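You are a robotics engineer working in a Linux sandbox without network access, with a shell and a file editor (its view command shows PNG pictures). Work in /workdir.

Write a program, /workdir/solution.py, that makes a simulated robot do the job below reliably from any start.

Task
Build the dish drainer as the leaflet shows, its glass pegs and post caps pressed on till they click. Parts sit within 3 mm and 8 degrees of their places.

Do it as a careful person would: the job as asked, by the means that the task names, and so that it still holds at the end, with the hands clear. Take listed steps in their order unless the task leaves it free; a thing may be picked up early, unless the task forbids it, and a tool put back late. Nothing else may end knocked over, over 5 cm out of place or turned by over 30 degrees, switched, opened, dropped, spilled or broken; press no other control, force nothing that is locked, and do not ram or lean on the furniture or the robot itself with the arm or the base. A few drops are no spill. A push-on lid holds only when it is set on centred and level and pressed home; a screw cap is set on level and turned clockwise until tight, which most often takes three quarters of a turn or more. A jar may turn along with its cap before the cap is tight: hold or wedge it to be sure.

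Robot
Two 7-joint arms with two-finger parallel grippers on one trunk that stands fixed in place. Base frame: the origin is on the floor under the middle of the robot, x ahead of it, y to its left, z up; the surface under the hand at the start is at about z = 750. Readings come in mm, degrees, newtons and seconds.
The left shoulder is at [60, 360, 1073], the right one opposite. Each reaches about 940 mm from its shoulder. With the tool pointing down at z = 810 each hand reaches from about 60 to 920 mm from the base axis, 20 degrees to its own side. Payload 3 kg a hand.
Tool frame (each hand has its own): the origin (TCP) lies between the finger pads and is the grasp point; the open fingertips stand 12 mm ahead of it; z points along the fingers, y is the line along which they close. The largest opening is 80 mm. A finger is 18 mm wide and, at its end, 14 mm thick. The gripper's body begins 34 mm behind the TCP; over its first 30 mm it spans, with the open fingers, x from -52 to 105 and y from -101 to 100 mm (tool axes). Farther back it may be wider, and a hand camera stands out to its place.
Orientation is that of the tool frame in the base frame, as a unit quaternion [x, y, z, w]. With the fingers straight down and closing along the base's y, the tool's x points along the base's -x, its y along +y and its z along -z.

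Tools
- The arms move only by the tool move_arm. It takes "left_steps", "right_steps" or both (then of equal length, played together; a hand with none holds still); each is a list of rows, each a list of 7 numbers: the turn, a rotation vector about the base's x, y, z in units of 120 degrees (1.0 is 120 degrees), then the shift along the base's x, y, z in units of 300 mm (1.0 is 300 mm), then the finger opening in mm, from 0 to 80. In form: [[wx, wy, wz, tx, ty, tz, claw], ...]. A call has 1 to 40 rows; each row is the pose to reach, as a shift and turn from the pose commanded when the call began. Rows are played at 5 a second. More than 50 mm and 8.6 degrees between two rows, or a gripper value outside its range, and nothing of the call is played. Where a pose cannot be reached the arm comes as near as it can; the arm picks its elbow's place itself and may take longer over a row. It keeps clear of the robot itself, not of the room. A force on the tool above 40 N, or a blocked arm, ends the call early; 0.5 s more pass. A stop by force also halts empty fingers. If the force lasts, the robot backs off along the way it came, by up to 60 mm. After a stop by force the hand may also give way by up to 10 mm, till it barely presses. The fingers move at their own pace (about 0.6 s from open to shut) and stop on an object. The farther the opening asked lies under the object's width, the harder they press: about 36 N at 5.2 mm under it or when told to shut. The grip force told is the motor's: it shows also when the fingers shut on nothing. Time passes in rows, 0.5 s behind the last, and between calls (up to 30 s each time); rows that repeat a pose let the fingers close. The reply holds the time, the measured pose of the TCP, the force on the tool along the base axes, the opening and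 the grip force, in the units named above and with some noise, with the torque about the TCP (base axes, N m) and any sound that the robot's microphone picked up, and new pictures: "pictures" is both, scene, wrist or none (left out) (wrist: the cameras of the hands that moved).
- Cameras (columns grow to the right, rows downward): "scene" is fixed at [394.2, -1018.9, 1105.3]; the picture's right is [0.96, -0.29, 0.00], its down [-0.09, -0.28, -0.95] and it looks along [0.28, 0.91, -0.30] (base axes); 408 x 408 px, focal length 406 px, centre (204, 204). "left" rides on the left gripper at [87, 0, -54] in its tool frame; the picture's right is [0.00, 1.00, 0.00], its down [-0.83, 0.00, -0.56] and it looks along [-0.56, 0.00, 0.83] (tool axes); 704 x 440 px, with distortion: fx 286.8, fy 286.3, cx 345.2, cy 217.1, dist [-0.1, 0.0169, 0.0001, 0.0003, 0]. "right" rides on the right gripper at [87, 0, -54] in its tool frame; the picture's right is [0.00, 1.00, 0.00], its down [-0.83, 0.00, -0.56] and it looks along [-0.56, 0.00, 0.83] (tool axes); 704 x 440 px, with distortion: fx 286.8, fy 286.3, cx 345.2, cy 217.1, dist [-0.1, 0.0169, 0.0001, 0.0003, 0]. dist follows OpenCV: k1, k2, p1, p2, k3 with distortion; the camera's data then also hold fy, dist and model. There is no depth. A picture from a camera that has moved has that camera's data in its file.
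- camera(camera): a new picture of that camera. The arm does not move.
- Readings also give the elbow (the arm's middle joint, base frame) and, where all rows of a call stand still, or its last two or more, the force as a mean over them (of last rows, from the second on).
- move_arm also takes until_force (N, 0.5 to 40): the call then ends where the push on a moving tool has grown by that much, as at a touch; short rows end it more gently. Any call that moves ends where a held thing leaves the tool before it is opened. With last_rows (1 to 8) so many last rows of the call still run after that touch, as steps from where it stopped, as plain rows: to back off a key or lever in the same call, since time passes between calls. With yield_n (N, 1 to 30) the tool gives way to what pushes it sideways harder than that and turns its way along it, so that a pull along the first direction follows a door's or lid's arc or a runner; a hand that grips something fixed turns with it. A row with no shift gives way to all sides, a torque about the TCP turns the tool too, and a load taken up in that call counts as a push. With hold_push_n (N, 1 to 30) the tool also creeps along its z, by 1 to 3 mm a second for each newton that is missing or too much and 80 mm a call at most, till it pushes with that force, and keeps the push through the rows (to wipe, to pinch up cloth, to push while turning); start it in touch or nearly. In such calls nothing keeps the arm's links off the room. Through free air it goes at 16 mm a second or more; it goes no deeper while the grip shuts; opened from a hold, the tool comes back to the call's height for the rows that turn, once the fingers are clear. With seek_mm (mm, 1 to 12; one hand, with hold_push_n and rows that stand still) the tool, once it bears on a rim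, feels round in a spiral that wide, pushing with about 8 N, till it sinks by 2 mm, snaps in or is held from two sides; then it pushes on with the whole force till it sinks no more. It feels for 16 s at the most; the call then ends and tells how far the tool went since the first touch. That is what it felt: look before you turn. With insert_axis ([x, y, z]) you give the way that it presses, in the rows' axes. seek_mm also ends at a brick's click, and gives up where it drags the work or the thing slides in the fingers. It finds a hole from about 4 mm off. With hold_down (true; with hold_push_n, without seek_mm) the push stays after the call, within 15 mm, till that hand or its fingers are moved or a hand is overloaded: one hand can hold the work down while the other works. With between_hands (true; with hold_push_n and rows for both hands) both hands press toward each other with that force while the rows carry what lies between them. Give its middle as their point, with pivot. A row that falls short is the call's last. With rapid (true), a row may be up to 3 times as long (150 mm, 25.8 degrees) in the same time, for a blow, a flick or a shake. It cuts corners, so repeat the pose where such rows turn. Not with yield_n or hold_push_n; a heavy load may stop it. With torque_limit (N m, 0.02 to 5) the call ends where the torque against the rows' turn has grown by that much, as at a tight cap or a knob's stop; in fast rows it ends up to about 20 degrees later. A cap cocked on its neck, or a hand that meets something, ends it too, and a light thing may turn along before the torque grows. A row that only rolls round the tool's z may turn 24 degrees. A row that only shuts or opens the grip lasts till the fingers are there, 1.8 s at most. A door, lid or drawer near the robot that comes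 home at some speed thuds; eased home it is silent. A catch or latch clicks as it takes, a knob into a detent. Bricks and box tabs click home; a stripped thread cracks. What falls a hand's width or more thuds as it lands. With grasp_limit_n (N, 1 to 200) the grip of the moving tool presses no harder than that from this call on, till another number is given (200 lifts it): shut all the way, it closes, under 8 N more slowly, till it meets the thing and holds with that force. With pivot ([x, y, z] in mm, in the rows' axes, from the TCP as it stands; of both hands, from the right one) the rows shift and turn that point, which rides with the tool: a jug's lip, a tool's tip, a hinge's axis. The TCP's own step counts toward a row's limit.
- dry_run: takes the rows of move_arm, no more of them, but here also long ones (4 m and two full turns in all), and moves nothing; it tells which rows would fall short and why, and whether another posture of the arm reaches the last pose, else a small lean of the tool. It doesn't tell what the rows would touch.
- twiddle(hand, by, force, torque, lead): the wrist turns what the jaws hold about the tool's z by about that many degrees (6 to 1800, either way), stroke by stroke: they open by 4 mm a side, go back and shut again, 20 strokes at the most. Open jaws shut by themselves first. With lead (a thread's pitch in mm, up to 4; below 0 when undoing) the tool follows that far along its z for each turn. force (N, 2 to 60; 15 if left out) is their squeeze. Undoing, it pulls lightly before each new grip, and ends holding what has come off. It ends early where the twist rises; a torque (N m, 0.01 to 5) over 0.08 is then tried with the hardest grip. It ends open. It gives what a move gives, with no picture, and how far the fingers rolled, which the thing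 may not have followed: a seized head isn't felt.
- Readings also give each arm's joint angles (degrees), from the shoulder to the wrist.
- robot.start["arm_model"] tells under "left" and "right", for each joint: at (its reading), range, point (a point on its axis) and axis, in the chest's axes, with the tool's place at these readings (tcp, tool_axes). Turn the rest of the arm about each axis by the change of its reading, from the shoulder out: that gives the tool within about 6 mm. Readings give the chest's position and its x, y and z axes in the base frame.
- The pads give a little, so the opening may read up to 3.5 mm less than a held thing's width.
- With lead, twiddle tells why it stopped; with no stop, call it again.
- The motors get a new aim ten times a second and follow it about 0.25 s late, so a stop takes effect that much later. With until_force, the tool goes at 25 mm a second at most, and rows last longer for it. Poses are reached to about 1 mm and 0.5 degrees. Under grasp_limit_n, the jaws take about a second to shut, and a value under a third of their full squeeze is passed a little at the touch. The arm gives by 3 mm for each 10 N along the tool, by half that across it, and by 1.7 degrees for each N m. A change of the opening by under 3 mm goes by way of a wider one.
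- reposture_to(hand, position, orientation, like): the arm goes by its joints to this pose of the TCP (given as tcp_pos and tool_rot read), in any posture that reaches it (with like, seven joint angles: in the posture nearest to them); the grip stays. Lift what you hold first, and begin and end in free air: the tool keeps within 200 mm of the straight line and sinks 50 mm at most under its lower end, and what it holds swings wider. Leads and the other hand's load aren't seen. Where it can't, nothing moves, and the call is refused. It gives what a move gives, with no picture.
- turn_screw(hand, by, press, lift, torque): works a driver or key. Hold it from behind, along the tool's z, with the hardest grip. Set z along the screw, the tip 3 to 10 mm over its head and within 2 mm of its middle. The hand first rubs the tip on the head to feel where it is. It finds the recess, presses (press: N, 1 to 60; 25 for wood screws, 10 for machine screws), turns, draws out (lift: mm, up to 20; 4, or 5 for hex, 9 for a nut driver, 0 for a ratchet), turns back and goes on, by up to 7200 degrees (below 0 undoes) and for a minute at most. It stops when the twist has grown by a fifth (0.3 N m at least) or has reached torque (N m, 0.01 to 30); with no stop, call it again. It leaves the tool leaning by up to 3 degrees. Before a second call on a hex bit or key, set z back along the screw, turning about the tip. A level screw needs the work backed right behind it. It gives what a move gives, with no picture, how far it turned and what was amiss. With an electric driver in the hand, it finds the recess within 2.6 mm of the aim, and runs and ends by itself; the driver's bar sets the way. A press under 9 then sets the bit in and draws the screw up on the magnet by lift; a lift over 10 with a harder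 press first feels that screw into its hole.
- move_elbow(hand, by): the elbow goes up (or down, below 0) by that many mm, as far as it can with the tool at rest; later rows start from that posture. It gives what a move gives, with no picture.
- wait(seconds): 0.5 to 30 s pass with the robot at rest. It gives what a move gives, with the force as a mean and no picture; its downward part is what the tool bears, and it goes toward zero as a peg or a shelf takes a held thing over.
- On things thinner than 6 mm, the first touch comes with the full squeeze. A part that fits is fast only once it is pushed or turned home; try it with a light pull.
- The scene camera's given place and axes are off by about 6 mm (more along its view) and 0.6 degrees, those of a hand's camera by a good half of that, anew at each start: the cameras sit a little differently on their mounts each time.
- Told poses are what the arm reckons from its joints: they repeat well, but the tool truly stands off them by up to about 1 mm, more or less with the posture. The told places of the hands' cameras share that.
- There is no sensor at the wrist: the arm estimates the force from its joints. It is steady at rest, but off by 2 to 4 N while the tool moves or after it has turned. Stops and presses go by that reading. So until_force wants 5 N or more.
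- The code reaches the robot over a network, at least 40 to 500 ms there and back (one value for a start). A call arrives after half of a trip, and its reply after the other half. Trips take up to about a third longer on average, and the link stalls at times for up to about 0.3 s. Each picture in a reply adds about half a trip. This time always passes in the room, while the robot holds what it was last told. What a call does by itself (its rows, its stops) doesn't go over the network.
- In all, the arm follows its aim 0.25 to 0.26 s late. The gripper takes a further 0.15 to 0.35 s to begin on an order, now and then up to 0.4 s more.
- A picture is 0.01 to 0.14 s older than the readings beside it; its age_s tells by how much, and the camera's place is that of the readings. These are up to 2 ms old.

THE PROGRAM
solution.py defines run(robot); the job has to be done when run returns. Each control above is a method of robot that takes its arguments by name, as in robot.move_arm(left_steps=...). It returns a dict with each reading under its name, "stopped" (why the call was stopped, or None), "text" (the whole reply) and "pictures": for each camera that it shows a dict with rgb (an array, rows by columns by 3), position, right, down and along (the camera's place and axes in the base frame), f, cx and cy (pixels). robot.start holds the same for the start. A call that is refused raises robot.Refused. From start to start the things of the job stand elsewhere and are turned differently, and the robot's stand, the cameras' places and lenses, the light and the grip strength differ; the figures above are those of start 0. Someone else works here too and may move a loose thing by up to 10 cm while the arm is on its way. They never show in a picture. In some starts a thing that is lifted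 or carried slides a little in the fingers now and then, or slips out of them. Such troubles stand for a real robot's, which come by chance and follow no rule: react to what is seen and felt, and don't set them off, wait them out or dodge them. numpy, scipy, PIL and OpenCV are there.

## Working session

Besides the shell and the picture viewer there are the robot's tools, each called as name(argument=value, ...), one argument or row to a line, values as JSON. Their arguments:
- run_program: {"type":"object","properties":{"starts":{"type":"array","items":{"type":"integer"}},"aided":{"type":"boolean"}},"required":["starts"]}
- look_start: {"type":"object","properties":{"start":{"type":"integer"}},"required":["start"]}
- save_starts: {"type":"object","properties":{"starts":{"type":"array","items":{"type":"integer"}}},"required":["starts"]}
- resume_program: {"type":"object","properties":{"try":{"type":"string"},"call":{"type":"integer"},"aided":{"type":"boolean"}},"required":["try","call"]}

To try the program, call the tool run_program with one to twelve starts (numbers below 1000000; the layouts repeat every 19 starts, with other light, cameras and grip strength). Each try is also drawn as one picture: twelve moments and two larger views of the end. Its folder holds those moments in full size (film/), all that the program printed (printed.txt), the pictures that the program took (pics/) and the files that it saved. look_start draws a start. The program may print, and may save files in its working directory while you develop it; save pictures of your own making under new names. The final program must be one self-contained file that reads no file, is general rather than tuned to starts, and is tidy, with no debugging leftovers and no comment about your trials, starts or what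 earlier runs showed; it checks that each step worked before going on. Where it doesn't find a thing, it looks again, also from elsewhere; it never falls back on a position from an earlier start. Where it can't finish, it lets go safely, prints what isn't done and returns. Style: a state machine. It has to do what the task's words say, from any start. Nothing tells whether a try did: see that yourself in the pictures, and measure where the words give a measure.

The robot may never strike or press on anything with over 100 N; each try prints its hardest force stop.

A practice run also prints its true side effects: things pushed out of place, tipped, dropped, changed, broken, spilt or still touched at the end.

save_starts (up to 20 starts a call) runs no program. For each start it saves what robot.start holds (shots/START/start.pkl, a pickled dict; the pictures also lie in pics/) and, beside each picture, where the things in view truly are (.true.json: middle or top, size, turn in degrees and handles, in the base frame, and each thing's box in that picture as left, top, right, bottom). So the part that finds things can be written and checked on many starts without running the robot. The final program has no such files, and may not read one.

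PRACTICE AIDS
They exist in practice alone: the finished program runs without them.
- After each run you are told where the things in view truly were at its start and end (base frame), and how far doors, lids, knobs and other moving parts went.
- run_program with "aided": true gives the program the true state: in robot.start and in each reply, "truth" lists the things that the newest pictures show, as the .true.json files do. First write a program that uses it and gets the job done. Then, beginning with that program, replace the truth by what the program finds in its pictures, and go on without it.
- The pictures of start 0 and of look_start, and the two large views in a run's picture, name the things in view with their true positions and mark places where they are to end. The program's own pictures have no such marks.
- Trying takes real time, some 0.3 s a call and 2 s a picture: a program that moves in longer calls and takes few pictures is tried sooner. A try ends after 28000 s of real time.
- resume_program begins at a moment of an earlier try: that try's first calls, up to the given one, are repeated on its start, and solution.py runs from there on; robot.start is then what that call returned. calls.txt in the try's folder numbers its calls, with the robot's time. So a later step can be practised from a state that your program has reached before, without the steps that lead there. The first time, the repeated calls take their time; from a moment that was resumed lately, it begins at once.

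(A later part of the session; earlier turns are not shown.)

```bash
cd /workdir && ls src dev && wc -l src/*.py && cat dev/det.out | tail -50
```

```text
dev:
P.pkl
P2.pkl
P3.pkl
cache
cams.pkl
det.out
det.py
exp1.py
exp2.py
id_3.py
id_4.py
id_5.py
id_base.py
id_base2.py
ident.py
lib0.py
mont.py
off.py
ortho.py
show.py
survey.py
t.py
tab.py

src:
a_geometry.py
b_shapes.py
c_models.py
d_vision.py
e_scene.py
f_arm.py
g_plan.py
   88 src/a_geometry.py
  161 src/b_shapes.py
  230 src/c_models.py
  319 src/d_vision.py
  213 src/e_scene.py
  163 src/f_arm.py
  153 src/g_plan.py
 1327 total
0 L[907. -75.   2.] 0.9 | hoop 1 m.71 | post 1 m.77 | peg 0 m.81 | lo 1 m.72 | sh 1 m.91/0.33 | cup 0 m.90/0.40 | cap 0 m.75 t90 21s
1 L[868. 112.   5.] 0.8 | hoop 1 m.66 | post 1 m.72 | peg 1 m.93 | lo 1 m.75 | sh 1 m.91/0.35 | cup 1 m.88/0.24 | cap 0 m.86 20s
2 L[908.  29.  10.] 0.9 | hoop 1 m.62 | post 1 m.82 | peg 1 m.87 | lo 1 m.68/0.22 | sh 1 m.85/0.28 | cup 1 m.83/0.32 | cap 0 m.79 22s
3 L[914. -32.  -4.] 0.8 | hoop 1 m.66 | post 1 m.71 | peg 1 m.88 | lo 0 m.74 | sh 0 m.94/0.23 | cup 1 m.83/0.54 | cap 0 m.90 21s
4 L[815.  -9.  10.] 1.0 | hoop 1 m.50 | post 1 m.70 | peg 1 m.87 | lo 1 m.71/0.23 | sh 1 m.88/0.32 | cup 2 m.74/0.37 | cap 0 m.75/0.14 20s
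5 L[800.  94.  -4.] 0.8 | hoop 1 m.41 | post 1 m.73 | peg 1 m.95 | lo 1 m.65 | sh 2 m.85/0.27 | cup 1 m.82/0.31 | cap 0 m.86 20s
6 L[885.  13.  -5.] 1.0 | hoop 1 m.69 | post 1 m.64 | peg 0 m.87 | lo 0 m.75/0.25 | sh 0 m.92/0.33 | cup 1 m.84/0.26 | cap 0 m.89 22s
7 L[840.  94.  -1.] 0.9 | hoop 1 m.68 | post 1 m.75 | peg 1 m.95 | lo 1 m.72 | sh 1 m.91/0.39 | cup 1 m.91/0.34 | cap 0 m.83 21s
8 L[912. 198.  -4.] 0.8 | hoop 1 m.54 | post 1 m.70 | peg 1 m.94 | lo 1 m.59 | sh 1 m.79/0.23 t18 | cup 15 m.57 t15 | cap 0 m.84 20s
9 L[854. 175.   2.] 0.9 | hoop 1 m.56 | post 1 m.72 | peg 0 m.93 | lo 1 m.72 | sh 1 m.90/0.32 | cup 0 m.91/0.44 | cap 0 m.84 20s
10 L[840.   8.  -5.] 0.9 | hoop 1 m.67 | post 1 m.74 | peg 0 m.80 | lo 1 m.71 t29 | sh 0 m.90/0.35 | cup 1 m.86/0.43 | cap 0 m.87 21s
11 L[889. 192.  -3.] 0.8 | hoop 1 m.66 | post 1 m.64 | peg 1 m.93 | lo 1 m.70 | sh 1 m.91/0.23 | cup 1 m.80/0.37 t56 | cap 0 m.87 21s
12 L[858. 117.   6.] 0.8 | hoop 1 m.65 | post 1 m.73 | peg 1 m.93 | lo 1 m.67/0.21 | sh 1 m.78/0.27 | cup 1 m.72/0.55 t90 | cap! 0 m.80 20s
13 L[857. -55.  -3.] 0.9 | hoop 1 m.66 | post 1 m.72 | peg 1 m.85 | lo 1 m.69/0.27 | sh 1 m.88/0.34 | cup 1 m.90/0.50 | cap 0 m.84 21s
14 L[885.  91.  -6.] 0.8 | hoop 1 m.64 | post 1 m.71 | peg 1 m.88 | lo 2 m.67 | sh 1 m.88/0.32 | cup 1 m.83/0.51 | cap 0 m.69 20s
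15 L[913.  50.   1.] 0.9 | hoop 1 m.67 | post 1 m.74 | peg 0 m.65 | lo 1 m.69/0.35 | sh 1 m.89/0.27 | cup 0 m.88 | cap 0 m.82/0.34 21s
16 L[913.  16.  -2.] 1.0 | hoop 1 m.64 | post 0 m.73 | peg 0 m.86 | lo 1 m.67/0.24 | sh 1 m.92/0.22 | cup 0 m.92 | cap 0 m.84 18s
17 L[758.  37.   3.] 0.9 | hoop 1 m.61 | post 1 m.80 | peg 1 m.93 | lo 1 m.76 | sh 0 m.89/0.42 t9 | cup 0 m.88/0.33 | cap 0 m.80 17s
18 L[849. 165.  -6.] 0.8 | hoop 1 m.77 | post 1 m.70 | peg 1 m.93 | lo 1 m.59/0.19 | sh 1 m.84/0.25 | cup 1 m.85/0.40 | cap 0 m.81 21s
```

```bash
cd /workdir && cat src/a_geometry.py src/b_shapes.py src/c_models.py
```

```text
import itertools
from dataclasses import dataclass, replace
from functools import cached_property

import cv2
import numpy as np
from scipy import ndimage
from scipy.spatial.transform import Rotation

# ---------------------------------------------------------------- poses (4 x 4, mm, degrees)

UP = np.array([0.0, 0.0, 1.0])


def dot(u, v):
    return np.einsum("...i,...i", u, v)


def norm(v):
    return np.sqrt(dot(v, v))


def unit(v):
    return v / (norm(v)[..., None] + 1e-12)


def turn(vector):
    return Rotation.from_rotvec(vector, degrees=True).as_matrix()


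def turn_of(matrix):
    return Rotation.from_matrix(matrix).as_rotvec(degrees=True)


def pose(position=(0, 0, 0), rotation=np.eye(3)):
    result = np.eye(4)
    result[:3, :3], result[:3, 3] = rotation, position
    return result


def flat(x, y, z, yaw=0.0):
    return pose((x, y, z), turn((0, 0, yaw)))


def inverse(a):
    return pose(-a[:3, :3].T @ a[:3, 3], a[:3, :3].T)


def apply(a, points):
    return np.asarray(points, float) @ a[:3, :3].T + a[:3, 3]


def apply_each(poses, points):
    return points @ np.swapaxes(poses[..., :3, :3], -1, -2) + poses[..., None, :3, 3]


def shifted(a, by):
    return pose(a[:3, 3] + by, a[:3, :3])


def nudged(a, six):
    """The pose shifted and turned, in its own axes."""
    return a @ pose(six[:3], turn(six[3:]))


def offset(a, b):
    """The six numbers that nudge a to b."""
    step = inverse(a) @ b
    return np.r_[step[:3, 3], turn_of(step[:3, :3])]


def distance(a, b):
    return norm(a[:3, 3] - b[:3, 3])


def heading(a):
    return np.degrees(np.arctan2(a[1, 0], a[0, 0]))


def angle(u, v):
    return np.degrees(np.arccos(np.clip(unit(u) @ unit(v), -1, 1)))


def swing(u, v):
    """The shortest rotation that takes direction u to direction v."""
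    return turn(unit(np.cross(u, v) + [1e-9, 0, 0]) * angle(u, v))


# ---------------------------------------------------------------- shapes

# How the face beside an edge differs from what is seen beyond it, as weights on log red, green, blue.
ANY = (0.0, 0.0, 0.0)
BRIGHTER = (0.58, 0.58, 0.58)
DARKER = (-0.58, -0.58, -0.58)
GREENER = (-1.6, 1.6, 0.0)
PALER = (0.0, 0.3, 1.2)
BLUER = (-1.6, 0.0, 1.6)


@dataclass
class Solid:
    """A box, or an upright cylinder."""
    centre: np.ndarray
    half: np.ndarray
    is_round: bool = False

    def crossing(self, points, ways, grow):
        """How far along their ways the points enter and leave the solid, grown by so many mm."""
        start, half, ways = points - self.centre, self.half + grow, ways + 1e-9
        first, second = (-half - start) / ways, (half - start) / ways
        enter, leave = np.minimum(first, second).max(-1), np.maximum(first, second).min(-1)
        if self.is_round:
            start, ways = start[..., :2], ways[..., :2]
            square = dot(ways, ways)
            middle = -dot(start, ways) / square
            chord = np.sqrt(np.maximum(middle ** 2 - (dot(start, start) - half[0] ** 2) / square, 0))
            enter, leave = np.maximum(enter, middle - chord), np.minimum(leave, middle + chord)
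        return enter, leave

    def skin(self, spacing):
        """Points spread over the surface."""
        axes = [np.linspace(-1, 1, int(2 * half / spacing) + 2 + self.is_round) for half in self.half]
        grid = np.stack(np.meshgrid(*axes), -1).reshape(-1, 3)
        grid = grid[np.abs(grid).max(1) == 1]
        if self.is_round:
            grid[:, :2] = unit(grid[:, :2]) * np.abs(grid[:, :2]).max(1, keepdims=True)
        return self.centre + grid * self.half


class Shape:
    """A rigid body as edges that a camera sees and as solids that hide things or stand in the way.

    An edge sample holds a point, a tangent with its face on the left, that face's normal, the normal of the face
    that must be turned away for the edge to count (zero: it always counts), a colour cue and, on a rod, a radius.
    """

    def __init__(self, spacing=4.0):
        self.spacing = spacing
        self.edges = np.zeros((0, 16))
        self.solids = []

    def _add(self, points, tangents, face, beyond, cue, radii=0.0):
        rows = np.zeros((len(points), 16))
        for k, column in enumerate((points, unit(tangents), face, beyond, cue)):
            rows[:, 3 * k:3 * k + 3] = column
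        rows[:, 15] = radii
        self.edges = np.vstack([self.edges, rows])

    def _steps(self, length, least=1):
        count = max(least, int(round(length / self.spacing)))
        return (np.arange(count) + 0.5) / count

    def line(self, a, b, cue, face=0.0, beyond=0.0, radii=(0.0, 0.0)):
        along = np.subtract(b, a)
        steps = self._steps(norm(along))
        self._add(a + steps[:, None] * along, along, face, beyond, cue, np.interp(steps, (0, 1), radii))

    def rod(self, a, b, cue, radius_a, radius_b):
        self.line(a, b, cue, radii=(radius_a, radius_b))
        self.line(b, a, cue, radii=(radius_b, radius_a))

    def ring(self, centre, radius, cue, way=1, face=(0, 1), beyond=(0, 0)):
        """A level circle, its face inside (way 1) or outside (way -1); normals as (outward, upward)."""
        angles = 2 * np.pi * self._steps(2 * np.pi * radius, 16)
        out = np.c_[np.cos(angles), np.sin(angles), 0 * angles]
        self._add(centre + radius * out, way * np.cross(UP, out), face[0] * out + face[1] * UP,
                  beyond[0] * out + beyond[1] * UP, cue)

    def rectangle(self, centre, half_x, half_y, cue, way=1):
        corners = centre + np.array([[1, 1, 0], [-1, 1, 0], [-1, -1, 0], [1, -1, 0]])[::way] * [half_x, half_y, 0]
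        for k in range(4):
            self.line(corners[k - 1], corners[k], cue, UP)

    def block_outline(self, centre, half, cue):
        faces = np.vstack([np.eye(3), -np.eye(3)])
        for face, beyond in itertools.product(faces, faces):
            if face @ beyond == 0:
                middle, along = centre + (face + beyond) * half, np.cross(face, beyond) * half
                self.line(middle - along, middle + along, cue, face, beyond)

    def lathe_outline(self, profile, cue):
        """The outline of a convex body of revolution, from (radius, height) pairs going up."""
        profile = np.array(profile, float)
        normals = [(0, -1), *unit(np.diff(profile, axis=0)[:, ::-1] * [1, -1]), (0, 1)]
        for (radius, z), below, above in zip(profile, normals, normals[1:]):
            self.ring((0, 0, z), radius, cue, 1, above, below)
            self.ring((0, 0, z), radius, cue, -1, below, above)
        for (radius_a, a), (radius_b, b) in zip(profile, profile[1:]):
            if b - a > 4 * abs(radius_a - radius_b):
                self.rod((0, 0, a), (0, 0, b), cue, radius_a, radius_b)

    def box(self, x, y, low, high, half_x, half_y):
        self.solids.append(Solid(np.array([x, y, (low + high) / 2]), np.array([half_x, half_y, (high - low) / 2])))

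    def cylinder(self, x, y, low, high, radius):
        self.box(x, y, low, high, radius, radius)
        self.solids[-1].is_round = True

    def join(self, other, at):
        """Take in another shape, turned by whole quarters about z."""
        edges = other.edges.copy()
        edges[:, :12] = (edges[:, :12].reshape(-1, 3) @ at[:3, :3].T).reshape(-1, 12)
        edges[:, :3] += at[:3, 3]
        self.edges = np.vstack([self.edges, edges])
        self.solids += [Solid(apply(at, s.centre), np.abs(at[:3, :3]) @ s.half, s.is_round) for s in other.solids]

    def outline(self, eye):
        """Edge points, tangents and which of them face an eye, all in the shape's own frame."""
        points, tangents, face, beyond, _, radii = np.hsplit(self.edges, range(3, 16, 3))
        toward = eye - points
        facing = (dot(toward, face) >= 0) & (dot(toward, beyond) <= 0)
        if not radii.any():
            return np.broadcast_to(points, toward.shape), tangents, facing
        toward = toward - tangents * dot(toward, tangents)[..., None]
        span = norm(toward)[..., None] + 1e-9
        share, toward = np.minimum(radii / span, 1), toward / span
        points = points + radii * (share * toward + np.sqrt(1 - share ** 2) * np.cross(tangents, toward))
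        return points, tangents, facing & (share[..., 0] < 0.7)

    def hides(self, points, eye, grow):
        """Which of the points lie behind a solid, grown by so many mm."""
        hidden = np.zeros(len(points), bool)
        for solid in self.solids:
            enter, leave = solid.crossing(points, eye - points, grow)
            hidden |= np.minimum(leave, 1) > np.maximum(enter, 0)
        return hidden

    def holds(self, points, grow):
        """Which of the points lie in a solid, grown by so many mm."""
        crossings = [solid.crossing(points, UP, grow) for solid in self.solids]
        return np.any([(enter < 0) & (leave > 0) for enter, leave in crossings], 0)

    def skin(self, spacing):
        return np.concatenate([solid.skin(spacing) for solid in self.solids])

    @cached_property
    def sketch(self):
        """The same shape with fewer edge samples."""
        shape = Shape()
        shape.edges = self.edges[::len(self.edges) // 110 + 1]
        return shape

    @cached_property
    def bounds(self):
        """Centre and radius of a ball round the solids."""
        points = self.skin(1000)
        return (points.min(0) + points.max(0)) / 2, norm(np.ptp(points, axis=0)) / 2


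# ---------------------------------------------------------------- the kit and the gripper

TABLE = 750.0
PLATE = 8.0                     # thickness of the trays
FLOOR = 10.0                    # thickness of the base's floor
SHOULDER = FLOOR + 85.0         # height at which the posts carry the rails
SOCKETS = [(132, 76), (132, -76), (-132, -76), (-132, 76)]
SLOTS = [-94, -61, -28, 5, 38]
STUDS = [(71.9, -40.7), (105.9, -40.7)]
CUP_SEAT = (88.0, 25.9)


def base_shape():
    shape = Shape(7)
    shape.block_outline((0, 0, 10.4), (149.8, 94.8, 7.4), GREENER)
    shape.box(0, 0, 0, FLOOR, 149, 94)
    for side in (-1, 1):
        shape.box(side * 148.3, 0, 0, 17.8, 1.5, 94.8)
        shape.box(0, side * 93.3, 0, 17.8, 149.8, 1.5)
    for x, y in SOCKETS:
        shape.ring((x, y, 31.2), 12.5, BRIGHTER)
        shape.ring((x, y, 29.8), 8.1, BRIGHTER, -1)
        shape.cylinder(x, y, 0, 29.8, 12.5)
    for x in SLOTS:
        shape.rectangle((x, 0, 23.65), 7.5, 54.9, BRIGHTER)
        shape.rectangle((x, 0, 21.55), 3.2, 50.5, BRIGHTER, -1)
        shape.box(x, 0, 0, 21.55, 7.5, 54.9)
    for x, y in STUDS:
        shape.ring((x, y, 21.2), 3.2, BRIGHTER)
    shape.ring((*CUP_SEAT, 21.15), 28.55, BRIGHTER)
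    shape.ring((*CUP_SEAT, 19.2), 24.6, BRIGHTER, -1)
    return shape


def hoop_shape():
    shape = Shape(5)
    shape.block_outline((0, 0, 9.5), (49.8, 3, 9.5), PALER)
    arch = [(43.5, 0, 22), (39.9, 0, 46), (37, 0, 58), (30, 0, 66.3), (23, 0, 69), (12, 0, 69.8)]
    arch += [(-x, y, z) for x, y, z in arch[::-1]]
    for a, b in zip(arch, arch[1:]):
        shape.rod(a, b, PALER, 3.1, 3.1)
    shape.box(0, 0, 0, 19, 49.8, 3)
    shape.box(0, 0, 19, 68, 9.5, 2.8)
    shape.box(0, 0, 68, 71.5, 24, 2)
    for side in (-1, 1):
        shape.box(side * 40.2, 0, 36, 52, 0.8, 1.5)
        shape.box(side * 33.5, 0, 61, 63, 1, 1.5)
    return shape


def post_shape():
    shape = Shape(4)
    shape.rod((0, 0, 3), (0, 0, 81), ANY, 7.8, 7.8)
    shape.rod((0, 0, 88), (0, 0, 114), ANY, 4.4, 4.4)
    shape.ring((0, 0, 1), 7.7, ANY, -1, (1, 0), (0, -1))
    shape.ring((0, 0, 84.3), 8, BRIGHTER)
    shape.ring((0, 0, 116.3), 4.5, BRIGHTER)
    shape.cylinder(0, 0, 1, 84.3, 7.8)
    shape.cylinder(0, 0, 84.3, 116.3, 4.4)
    return shape


def peg_shape():
    shape = Shape(3)
    shape.lathe_outline([(7.4, 1), (6.36, 71.9), (3.95, 79.3)], GREENER)
    shape.cylinder(0, 0, 1, 72, 6.4)
    shape.cylinder(0, 0, 72, 79.3, 4)
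    return shape


def cap_shape():
    shape = Shape(2)
    shape.lathe_outline([(9.2, 0.2), (9.8, 13), (8, 15.3)], GREENER)
    shape.ring((0, 0, 0), 5, DARKER, -1, (0, -1))
    shape.cylinder(0, 0, 0.2, 14, 9.3)
    return shape


def cup_shape():
    shape = Shape(5)
    shape.lathe_outline([(24, 1.5), (27.7, 88)], ANY)
    shape.ring((0, 0, 88), 24.1, BRIGHTER, -1)
    for low, high, radius in ((1.5, 30, 24), (30, 60, 25.2), (60, 80, 26.5), (80, 88, 27.4)):
        shape.cylinder(0, 0, low, high, radius)
    return shape


def rail_shape(hole, cue):
    shape = Shape(7)
    shape.block_outline((0, 0, 5.8), (hole + 13, 11.1, 5.8), cue)
    for side in (-1, 1):
        shape.ring((side * hole, 0, 11.4), 4.9, DARKER)
        shape.line((side * hole, side * 10.8, 11.5), (-side * hole, side * 10.8, 11.5), ANY, (0, side, -0.25))
    shape.box(0, 0, 0, 11.4, hole + 13, 11)
    return shape


def tray_shape(half_x, half_y, holders=()):
    shape = Shape(10)
    shape.block_outline((0, 0, PLATE / 2), (half_x, half_y, PLATE / 2), BLUER)
    shape.box(0, 0, 0, PLATE, half_x, half_y)
    for x, y, height, holder_x, holder_y in holders:
        shape.box(x, y, 0, PLATE + height, holder_x, holder_y)
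    return shape


def leaflet_shape():
    """The sheet, from the middle of its foot up along x."""
    shape = Shape(10)
    shape.rectangle((148, 0, 0), 148, 210, PALER)
    shape.box(148, 0, -2, 0, 148, 210)
    return shape


def fingertip_marks(opening):
    """The edges of the black pads and their white backs, in the tool frame."""
    shape = Shape(1.5)
    for a, b, cue in (((9.08, 8.97, 7), (9.08, 8.97, -6), BRIGHTER), ((9.08, 14.03, -6), (9.08, 14.03, 7), BRIGHTER),
                      ((7, 7.05, -6.48), (-6, 7.05, -6.48), BRIGHTER), ((9.08, 13, 9.63), (9.08, 9.5, 9.63), BRIGHTER),
                      ((9.08, 7, 9.32), (9.08, 2, 9.32), DARKER), ((-6.52, 2, -6.48), (-6.52, 7, -6.48), DARKER)):
        ends = np.add([a, b], (0, opening / 2, 0))
        shape.line(*ends, cue)
        shape.line(*(ends[::-1] * [1, -1, 1]), cue)
    return shape


def finger_shape(opening):
    shape = Shape()
    for side in (-1, 1):
        shape.box(0, side * (opening / 2 + 7), 9.6, 12, 6.5, 7)
        shape.box(0, side * (opening / 2 + 7), -9, 9.6, 9, 7)
        shape.box(0, side * (opening / 2 + 13), -20, -8, 10, 8)
        shape.box(0, side * (opening / 2 + 16), -38, -20, 11, 12)
    return shape


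def hand_shape():
    """The palm, the camera with its bracket, and the wrist."""
    shape = Shape()
    shape.box(0, 0, -70, -36, 21, 101)
    shape.box(0, 0, -125, -70, 30, 108)
    shape.box(-36, 0, -105, -50, 16, 40)
    shape.box(89, 0, -76, -38, 17, 18)
    shape.box(50, 0, -110, -64, 25, 8)
    shape.box(40, 0, -160, -108, 40, 80)
    shape.cylinder(0, 0, -260, -108, 52)
    return shape


UPRIGHT, LYING, INVERTED = (pose(rotation=turn((roll, 0, 0))) for roll in (0, 90, 180))


@dataclass(eq=False)
class Kind:
    """A sort of part. Its frame has the origin under its middle and z up."""
    name: str
    shape: Shape
    colour: str
    size: tuple         # along x, y and z
    postures: tuple     # how it can come to rest
    depth: float        # how far it travels in or on its mate
    clicks: bool = False

    @property
    def is_round(self):
        return self.size[0] == self.size[1]

    @property
    def middle(self):
        return pose((0, 0, self.size[2] / 2))

    @cached_property
    def hull(self):
        """The room that it takes up."""
        shape = Shape()
        if self.is_round:
            shape.cylinder(0, 0, 0, self.size[2], self.size[0] / 2)
        else:
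            shape.box(0, 0, 0, self.size[2], self.size[0] / 2, self.size[1] / 2)
        return shape

    def resting(self, posture, x, y, level, yaw):
        """Its pose when it rests with its middle over a spot."""
        return flat(x, y, level + self.extent(posture)[2] / 2, yaw) @ posture @ inverse(self.middle)

    def slack(self, propped):
        """How far a rough pose may be off, with x along its length."""
        if self.size[0] > 150:
            return 4, 4, 5, 12 * propped, 3, 2
        return 5, 5, 5, 10 * propped, 15 * propped, 15

    def extent(self, posture):
        return np.abs(posture[:3, :3]) @ self.size


HOOP = Kind("plate hoop", hoop_shape(), "cream", (100, 6, 73), (UPRIGHT, LYING), 14)
PEG = Kind("glass peg", peg_shape(), "teal", (15, 15, 80), (UPRIGHT, LYING), 13, clicks=True)
CUP = Kind("cutlery cup", cup_shape(), "cream", (54, 54, 88), (UPRIGHT, LYING, INVERTED), 12)
POST = Kind("corner post", post_shape(), "steel", (16, 16, 119), (UPRIGHT, LYING), 22)
LONG_RAIL = Kind("long rail", rail_shape(132, GREENER), "green", (290, 22, 12), (UPRIGHT, LYING), 34)
SHORT_RAIL = Kind("short rail", rail_shape(76, PALER), "cream", (178, 22, 12), (UPRIGHT, LYING), 22)
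CAP = Kind("post cap", cap_shape(), "teal", (20, 20, 16), (UPRIGHT, LYING, INVERTED), 10, clicks=True)

HAND = hand_shape()
BASE = base_shape()
LEAFLET = leaflet_shape()
LEAFLET_LEAN = pose(rotation=turn((0, -60, 0)))

# The steps of the leaflet in their order, with the places in the base's frame.
STEPS = [
    (HOOP, [flat(x, 0, FLOOR, 90) for x in SLOTS]),
    (PEG, [flat(x, y, FLOOR) for x, y in STUDS]),
    (CUP, [flat(*CUP_SEAT, FLOOR)]),
    (POST, [flat(x, y, FLOOR) for x, y in SOCKETS]),
    (LONG_RAIL, [flat(0, y, SHOULDER) for y in (-76, 76)]),
    (SHORT_RAIL, [flat(x, 0, SHOULDER + 12, 90) for x in (-132, 132)]),
    (CAP, [flat(x, y, SHOULDER + 24) for x, y in SOCKETS]),
]
COUNT = {kind: len(seats) for kind, seats in STEPS}

# How the upright parts come packed, in the tray's frame.
PACKED = {HOOP: [flat(45 * k - 127.8, -40.4, PLATE, 90) for k in range(5)],
          POST: [flat(52 * k - 129.8, 65.8, PLATE) for k in range(4)],
          PEG: [flat(52 * k + 78.2, 65.8, PLATE) for k in range(2)]}
TRAY = tray_shape(159, 104, [(*at[:2, 3], 12, 7, 54) for at in PACKED[HOOP]]
                  + [(*at[:2, 3], 12, 10, 10) for at in PACKED[POST]])
RAIL_TRAY = tray_shape(154, 104, [(x, y, 8, 4, 15) for x in (-75, 85) for y in (30, 82)]
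                       + [(x, y, 8, 4, 15) for x in (-105, -5) for y in (-80, -28)])
```

```bash
cd /workdir && cat src/d_vision.py
```

```text
# ---------------------------------------------------------------- pictures

# Bounds of log(red / green) and log(blue / green), counted from the table's wood.
COLOURS = {
    "wood": ((-0.08, 0.10), (-0.13, 0.075)),
    "green": ((-0.52, -0.235), (0.0, 0.235)),
    "teal": ((-9.0, -0.52), (0.08, 0.42)),
    "cream": ((-0.20, -0.04), (0.07, 0.245)),
    "grey": ((-0.26, -0.09), (0.20, 0.42)),
    "steel": ((-0.45, 0.05), (0.0, 0.45)),
    "blue": ((-2.0, -0.1), (0.46, 3.0)),
    "yellow": ((-0.1, 3.0), (-3.0, -0.2)),
}
VIEW_ERROR = (0.35, 0.35, 0.3, 0.04, 0.04, 0.04)
FIXED = (0, 0, 0, 0, 0, 0)
IN_HAND = 125                   # what is nearer to a camera than this lies between its fingers


def sample(image, pixels, how=cv2.INTER_LINEAR):
    """The image at any array of pixel places."""
    count = pixels.size // 2
    grid = np.zeros((count // 1024 + 1, 1024, 2), np.float32)
    grid.reshape(-1, 2)[:count] = pixels.reshape(-1, 2)
    values = cv2.remap(image, grid, None, how, borderMode=cv2.BORDER_REPLICATE)
    return values.reshape(-1, *image.shape[2:])[:count].reshape(*pixels.shape[:-1], *image.shape[2:])


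class Camera:
    """What is known of one hand's camera: its place on the tool and how it renders the table's wood."""
    NOMINAL = pose((86.7, 0, -53.6), turn((0, -34.2, 0)) @ turn((0, 0, 90)))

    def __init__(self):
        self.mount = self.NOMINAL
        self.wood = np.zeros(2)


class View:
    """One picture of a hand camera, with the pose of the tool that took it."""

    def __init__(self, camera, picture, tool, opening):
        self.camera, self.tool = camera, tool
        self.gripper = finger_shape(opening)
        self.gripper.solids.append(HAND.solids[0])
        self.focal = np.array([picture["f"], picture.get("fy", picture["f"])])
        self.centre = np.array([picture["cx"], picture["cy"]]) - 0.5
        self.distortion = picture.get("dist", np.zeros(5))
        rgb = np.asarray(picture["rgb"], np.float32)
        self.size = np.array(rgb.shape[1::-1])
        self.tone = np.log(cv2.GaussianBlur(rgb, (0, 0), 0.6) / np.float32(np.percentile(rgb, 90) + 1) + 0.3)
        smooth = np.log(cv2.GaussianBlur(rgb, (0, 0), 1.1) + 4)
        self.chroma = smooth[..., ::2] - smooth[..., 1:2]
        self._colours, self._clear = {}, None

    @property
    def eye(self):
        return self.tool @ self.camera.mount

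    def colour(self, name):
        """How well each pixel matches a material, from 0 to 1."""
        if name not in self._colours:
            low, high = np.array(COLOURS[name]).T + self.camera.wood
            inside = np.minimum(self.chroma - low, high - self.chroma).min(-1)
            self._colours[name] = np.clip(0.5 + inside / 0.05, 0, 1).astype(np.float32)
        return self._colours[name]

    def project(self, points):
        """Pixels of points in the camera's frame, and which of them fall in the picture."""
        depth = np.maximum(points[..., 2], 1)
        x, y = points[..., 0] / depth, points[..., 1] / depth
        k1, k2, p1, p2, k3 = self.distortion
        r = np.minimum(x * x + y * y, 4)
        scale = 1 + r * (k1 + r * (k2 + r * k3))
        u = (x * (scale + 2 * p1 * y + 2 * p2 * x) + p2 * r) * self.focal[0] + self.centre[0]
        v = (y * (scale + 2 * p1 * y + 2 * p2 * x) + p1 * r) * self.focal[1] + self.centre[1]
        inside = (u > 5) & (v > 5) & (u < self.size[0] - 6) & (v < self.size[1] - 6)
        return np.stack([u, v], -1), inside & (depth > 20) & (r < 4)

    def clear(self, pixels):
        """Which pixels the hand's own fingers leave free."""
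        if self._clear is None:
            grid = np.mgrid[:self.size[1]:4, :self.size[0]:4][::-1].transpose(1, 2, 0)
            rays = cv2.undistortPoints(((grid - self.centre) / self.focal).reshape(-1, 1, 2), np.eye(3),
                                       np.array(self.distortion))[:, 0]
            far = apply(self.camera.mount, 400 * np.c_[rays, np.ones(len(rays))])
            hidden = self.gripper.hides(far, self.camera.mount[:3, 3], 1.0)
            self._clear = 1 - hidden.reshape(grid.shape[:2]).astype(np.float32)
        return sample(self._clear, pixels / 4) > 0.9

    def edges(self, at, points, tangents):
        """Pixels, outward normals and visibility of edge samples of a body posed in the camera's frame."""
        pixels, inside = self.project(apply_each(at, points))
        along = unit(self.project(apply_each(at, points + 0.5 * tangents))[0] - pixels)
        return pixels, along[..., ::-1] * [-1, 1], inside

    def find_edges(self, pixels, normals, cues, reach):
        """For each sample the way along its normal to the likeliest edge, and that edge's strength."""
        steps = np.arange(-reach - 1, reach + 1.01, 0.5)
        line = pixels[:, None] + steps[:, None] * normals[:, None]
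        aside = 1.2 * (normals[:, ::-1] * [-1, 1])[:, None]
        profile = sum(sample(self.tone, line + k * aside, cv2.INTER_CUBIC) for k in (-1, 0, 1)) / 3
        slope = contrast(profile[:, :-2] - profile[:, 2:], cues[:, None])
        before, here, after, steps = slope[:, :-2], slope[:, 1:-1], slope[:, 2:], steps[2:-2]
        merit = ((here >= before) & (here > after) & (here > 0.02)) * np.sqrt(here)
        merit = merit * np.exp(-0.5 * (steps / (0.6 * reach)) ** 2)
        best = np.arange(len(pixels)), merit.argmax(1)
        bend = np.minimum(before[best] - 2 * here[best] + after[best], -1e-6)
        way = steps[best[1]] + np.clip(0.25 * (before[best] - after[best]) / bend, -0.5, 0.5)
        return way, here[best] * (merit[best] > 0)


def contrast(difference, cues):
    signed = np.maximum(dot(difference, cues), 0)
    return np.where(cues.any(-1), signed, norm(difference))


def unscreened(eye, points, screens):
    """Which points no body, given as (shape, pose), hides from an eye."""
    free, rays = np.ones(len(points), bool), unit(points - eye)
    for shape, at in screens:
        centre, radius = shape.bounds
        near = free & (norm(np.cross(rays, apply(at, centre) - eye)) < radius)
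        if near.any():
            back = inverse(at)
            free[near] = ~shape.hides(apply(back, points[near] - 3 * rays[near]), apply(back, eye), 1.0)
    return free


def best_views(views, point, count=4):
    """The nearest views that have a point in the picture."""
    showing = [view for view in views if view.project(apply(inverse(view.eye), point))[1]]
    return sorted(showing, key=lambda view: norm(view.eye[:3, 3] - point))[:count]


# ---------------------------------------------------------------- fitting shapes to pictures

class Estimate:
    """A pose with its expected errors (mm and degrees, in its own axes); a zero holds that freedom fixed."""

    def __init__(self, at, spread=FIXED, pivot=np.eye(4)):
        self.prior, self.back = at @ pivot, inverse(pivot)
        self.spread = np.array(spread, float)
        self.free = np.flatnonzero(self.spread)
        self.change, self.at = np.zeros(6), at

    def set(self, change):
        self.change, self.at = change, nudged(self.prior, change) @ self.back


class Sighting:
    """A body in a view. After adjust, count samples were in sight and hits of them lay on an edge."""

    def __init__(self, view, shape, body, screens=(), tool=None, mount=None):
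        self.view, self.shape, self.body = view, shape, body
        self.tool = tool or Estimate(view.tool, VIEW_ERROR)
        self.mount = mount or Estimate(view.camera.mount)
        self.count = self.hits = 0
        points = shape.outline(inverse(self.placed())[:3, 3])[0]
        self.open = unscreened(view.eye[:3, 3], apply(body.at, points), screens)
        if body is not tool:
            self.open &= ~view.gripper.hides(apply(inverse(view.tool) @ body.at, points), view.camera.mount[:3, 3], -0.4)

    def placed(self):
        return inverse(self.tool.at @ self.mount.at) @ self.body.at

    def equations(self, reach, columns):
        """Weighted rows that tie the free numbers to the edges found within so many pixels."""
        at = self.placed()
        eye = inverse(at)[:3, 3]
        points, tangents, facing = self.shape.outline(eye)
        pixels, normals, inside = self.view.edges(at, points, tangents)
        seen = self.open & facing & inside & ~self.shape.hides(points, eye, -0.4)
        seen &= self.view.clear(pixels) | (norm(points - eye) < IN_HAND)
        points, pixels, normals = points[seen], pixels[seen], normals[seen]
        way, strength = self.view.find_edges(pixels, normals, self.shape.edges[seen, 12:15], reach)
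        self.count, self.hits = len(way), np.sum((np.abs(way) < 0.9) * np.minimum(strength / 0.04, 1))
        scale = max(0.6, reach / 2.5)
        weight = np.sqrt(np.minimum(strength / 0.08, 1)) / (1 + (way / scale) ** 2) / (1.5 * scale)
        rows = np.zeros((len(way), len(columns)))
        for estimate in {self.body, self.tool, self.mount}:
            change = estimate.change
            for k in estimate.free:
                estimate.set(change + 0.01 * np.eye(6)[k])
                moved = self.view.project(apply(self.placed(), points))[0] - pixels
                rows[:, columns[estimate, k]] = dot(moved, normals) / 0.01
            estimate.set(change)
        return rows * weight[:, None], way * weight


def adjust(sightings, reaches=(6, 5, 4, 3, 2, 2, 2)):
    """Move all estimates together until the shapes' edges lie on those of the pictures."""
    estimates = list(dict.fromkeys(e for s in sightings for e in (s.body, s.tool, s.mount)))
    columns = {key: n for n, key in enumerate((e, k) for e in estimates for k in e.free)}
    stiffness = np.array([e.spread[k] ** -2 for e, k in columns])
    for reach in reaches:
        matrix, vector = np.diag(stiffness), -stiffness * [e.change[k] for e, k in columns]
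        for sighting in sightings:
            rows, way = sighting.equations(reach, columns)
            matrix, vector = matrix + rows.T @ rows, vector + rows.T @ way
        sightings = [s for s in sightings if s.count]
        step = np.linalg.solve(matrix, vector)
        for e in estimates:
            e.set(e.change + [step[columns[e, k]] if e.spread[k] else 0 for k in range(6)])


def agreement(sightings):
    """The share of the edge samples in sight that the pictures bear out."""
    return sum(s.hits for s in sightings) / (sum(s.count for s in sightings) + 4)


def fit(shape, at, spread, views, screens=(), pivot=np.eye(4), reaches=(6, 5, 4, 3, 2, 2, 2)):
    body = Estimate(at, spread, pivot)
    sightings = [Sighting(view, shape, body, screens) for view in views]
    adjust(sightings, reaches)
    return body.at, agreement(sightings)


def rate(shape, colour, poses, views, reach, screens=()):
    """For many poses at once, how well colour and contrast bear out the shape's edges, from 0 to 1."""
    poses = np.asarray(poses)
    total, count = np.zeros(len(poses)), np.zeros(len(poses))
    for view in views:
        at = inverse(view.eye) @ poses
        if not view.project(apply(at[0], shape.edges[:, :3]))[1].any():
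            continue
        eyes = -np.einsum("nji,nj->ni", at[:, :3, :3], at[:, :3, 3])
        points, tangents, facing = shape.outline(eyes[:, None])
        pixels, normals, seen = view.edges(at, points, tangents)
        seen &= facing & unscreened(view.eye[:3, 3], apply(poses[0], points[0]), screens)
        inner, outer = pixels - reach * normals, pixels + reach * normals
        merit = np.tanh(contrast(sample(view.tone, inner) - sample(view.tone, outer), shape.edges[:, 12:15]) / 0.2)
        if colour:
            seen &= view.clear(pixels) | (norm(points - eyes[:, None]) < IN_HAND)
            merit *= np.maximum(sample(view.colour(colour), inner), shape.edges[:, 13] < 0)
        total, count = total + np.sum(merit * seen, 1), count + seen.sum(1)
    return total / (np.maximum(count, 0.8 * count[0]) + 0.1 * len(shape.edges))


def search(shape, colour, at, spread, views, screens=(), pivot=np.eye(4)):
    """The best rated pose round about a rough one, by ever narrower draws."""
    random, spread = np.random.default_rng(0), np.array(spread, float)
    for scale, reach in ((1, 4), (0.7, 4), (0.45, 3), (0.25, 2.5), (0.12, 2)):
        draws = random.normal(size=(25 * np.count_nonzero(spread), 6)) * spread * scale
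        draws[0] = 0
        steps = np.tile(np.eye(4), (len(draws), 1, 1))
        steps[:, :3, :3], steps[:, :3, 3] = turn(draws[:, 3:]), draws[:, :3]
        poses = at @ pivot @ steps @ inverse(pivot)
        at = poses[rate(shape.sketch, colour, poses, views, reach, screens).argmax()]
    return at


def calibrate_on_fingers(camera, views):
    """Place a camera on its tool from where the open fingertips show, and note its colour of the wood."""
    marks = fingertip_marks(80)
    shifts = np.mgrid[-9:9.1:1.2, -7:7.1:1.0, -10:10.1:1.0].reshape(3, -1).T
    poses = np.tile(np.eye(4), (len(shifts), 1, 1))
    poses[:, :3, 3] = shifts
    merit = sum(rate(marks, None, view.tool @ poses, [view], 3) for view in views[:3])
    mount = Estimate(shifted(camera.mount, -shifts[merit.argmax()]), (2, 2, 2, 0.2, 0.2, 0.2))
    adjust(finger_sightings(views, mount))
    camera.mount = mount.at
    chroma = np.concatenate([view.chroma[:280:4, ::4].reshape(-1, 2) for view in views])
    warmth = chroma[:, 0] - chroma[:, 1]
    camera.wood = np.median(chroma[warmth > np.percentile(warmth, 70)], 0)


def finger_sightings(views, mount):
    tool = Estimate(np.eye(4))
    return [Sighting(view, fingertip_marks(80), tool, (), tool, mount) for view in views]


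# ---------------------------------------------------------------- maps of the table

CELL = 2.5
MAP_X, MAP_Y = np.mgrid[200:1080:CELL, -720:820:CELL]


def colour_map(views, colour, height, screens=()):
    """How well each spot of a level plane shows a material, over the views that see it (NaN: none does)."""
    points = np.dstack([MAP_X, MAP_Y, 0 * MAP_X + height])
    total, weight = 0, 0
    for view in views:
        local = apply(inverse(view.eye), points)
        pixels, seen = view.project(local)
        seen[seen] = unscreened(view.eye[:3, 3], points[seen], screens)
        trust = (seen & view.clear(pixels)) * (300 / norm(local)) ** 4
        total, weight = total + trust * sample(view.colour(colour), pixels), weight + trust
    return np.where(weight > 0.02, total / (weight + 1e-9), np.nan).astype(np.float32)


def patches(chart, length, width, count, yaws):
    """The best places (x, y, yaw) for a rectangle that the map fills and whose surroundings it leaves empty."""
    chart, border = np.nan_to_num(chart), 10
    reach = np.ceil((np.hypot(length, width) / 2 + border) / CELL) * CELL
    x, y = np.mgrid[-reach:reach + 1:CELL, -reach:reach + 1:CELL]
    best, best_yaw = np.full(chart.shape, -1, np.float32), np.zeros(chart.shape)
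    for yaw in yaws:
        cos, sin = np.cos(np.radians(yaw)), np.sin(np.radians(yaw))
        out = np.maximum(np.abs(x * cos + y * sin) - length / 2, np.abs(y * cos - x * sin) - width / 2)
        inside, around = out <= 0, (out > 2) & (out < border)
        merit = cv2.filter2D(chart, -1, inside / inside.sum() - 0.7 * around / around.sum(),
                             borderType=cv2.BORDER_CONSTANT)
        best_yaw[merit > best] = yaw
        best = np.maximum(best, merit)
    found = []
    while len(found) < count and best.max() > 0.15:
        cell = np.unravel_index(best.argmax(), best.shape)
        found.append((MAP_X[cell], MAP_Y[cell], best_yaw[cell]))
        local = apply(inverse(flat(*found[-1][:2], 0, found[-1][2])), np.dstack([MAP_X, MAP_Y, 0 * MAP_X]))
        best[(np.abs(local[..., 0]) < 0.6 * length + 5) & (np.abs(local[..., 1]) < 0.6 * width + 5)] = -1
    return found


def footprint(shape, at, margin):
    """The cells of the map under a body."""
    cells = np.round((apply(at, shape.skin(30))[:, 1::-1] - (MAP_Y[0, 0], MAP_X[0, 0])) / CELL).astype(np.int32)
    outside = cv2.fillConvexPoly(np.ones(MAP_X.shape, np.uint8), cv2.convexHull(cells), 0)
    return cv2.distanceTransform(outside, cv2.DIST_L2, 3) * CELL <= margin
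```

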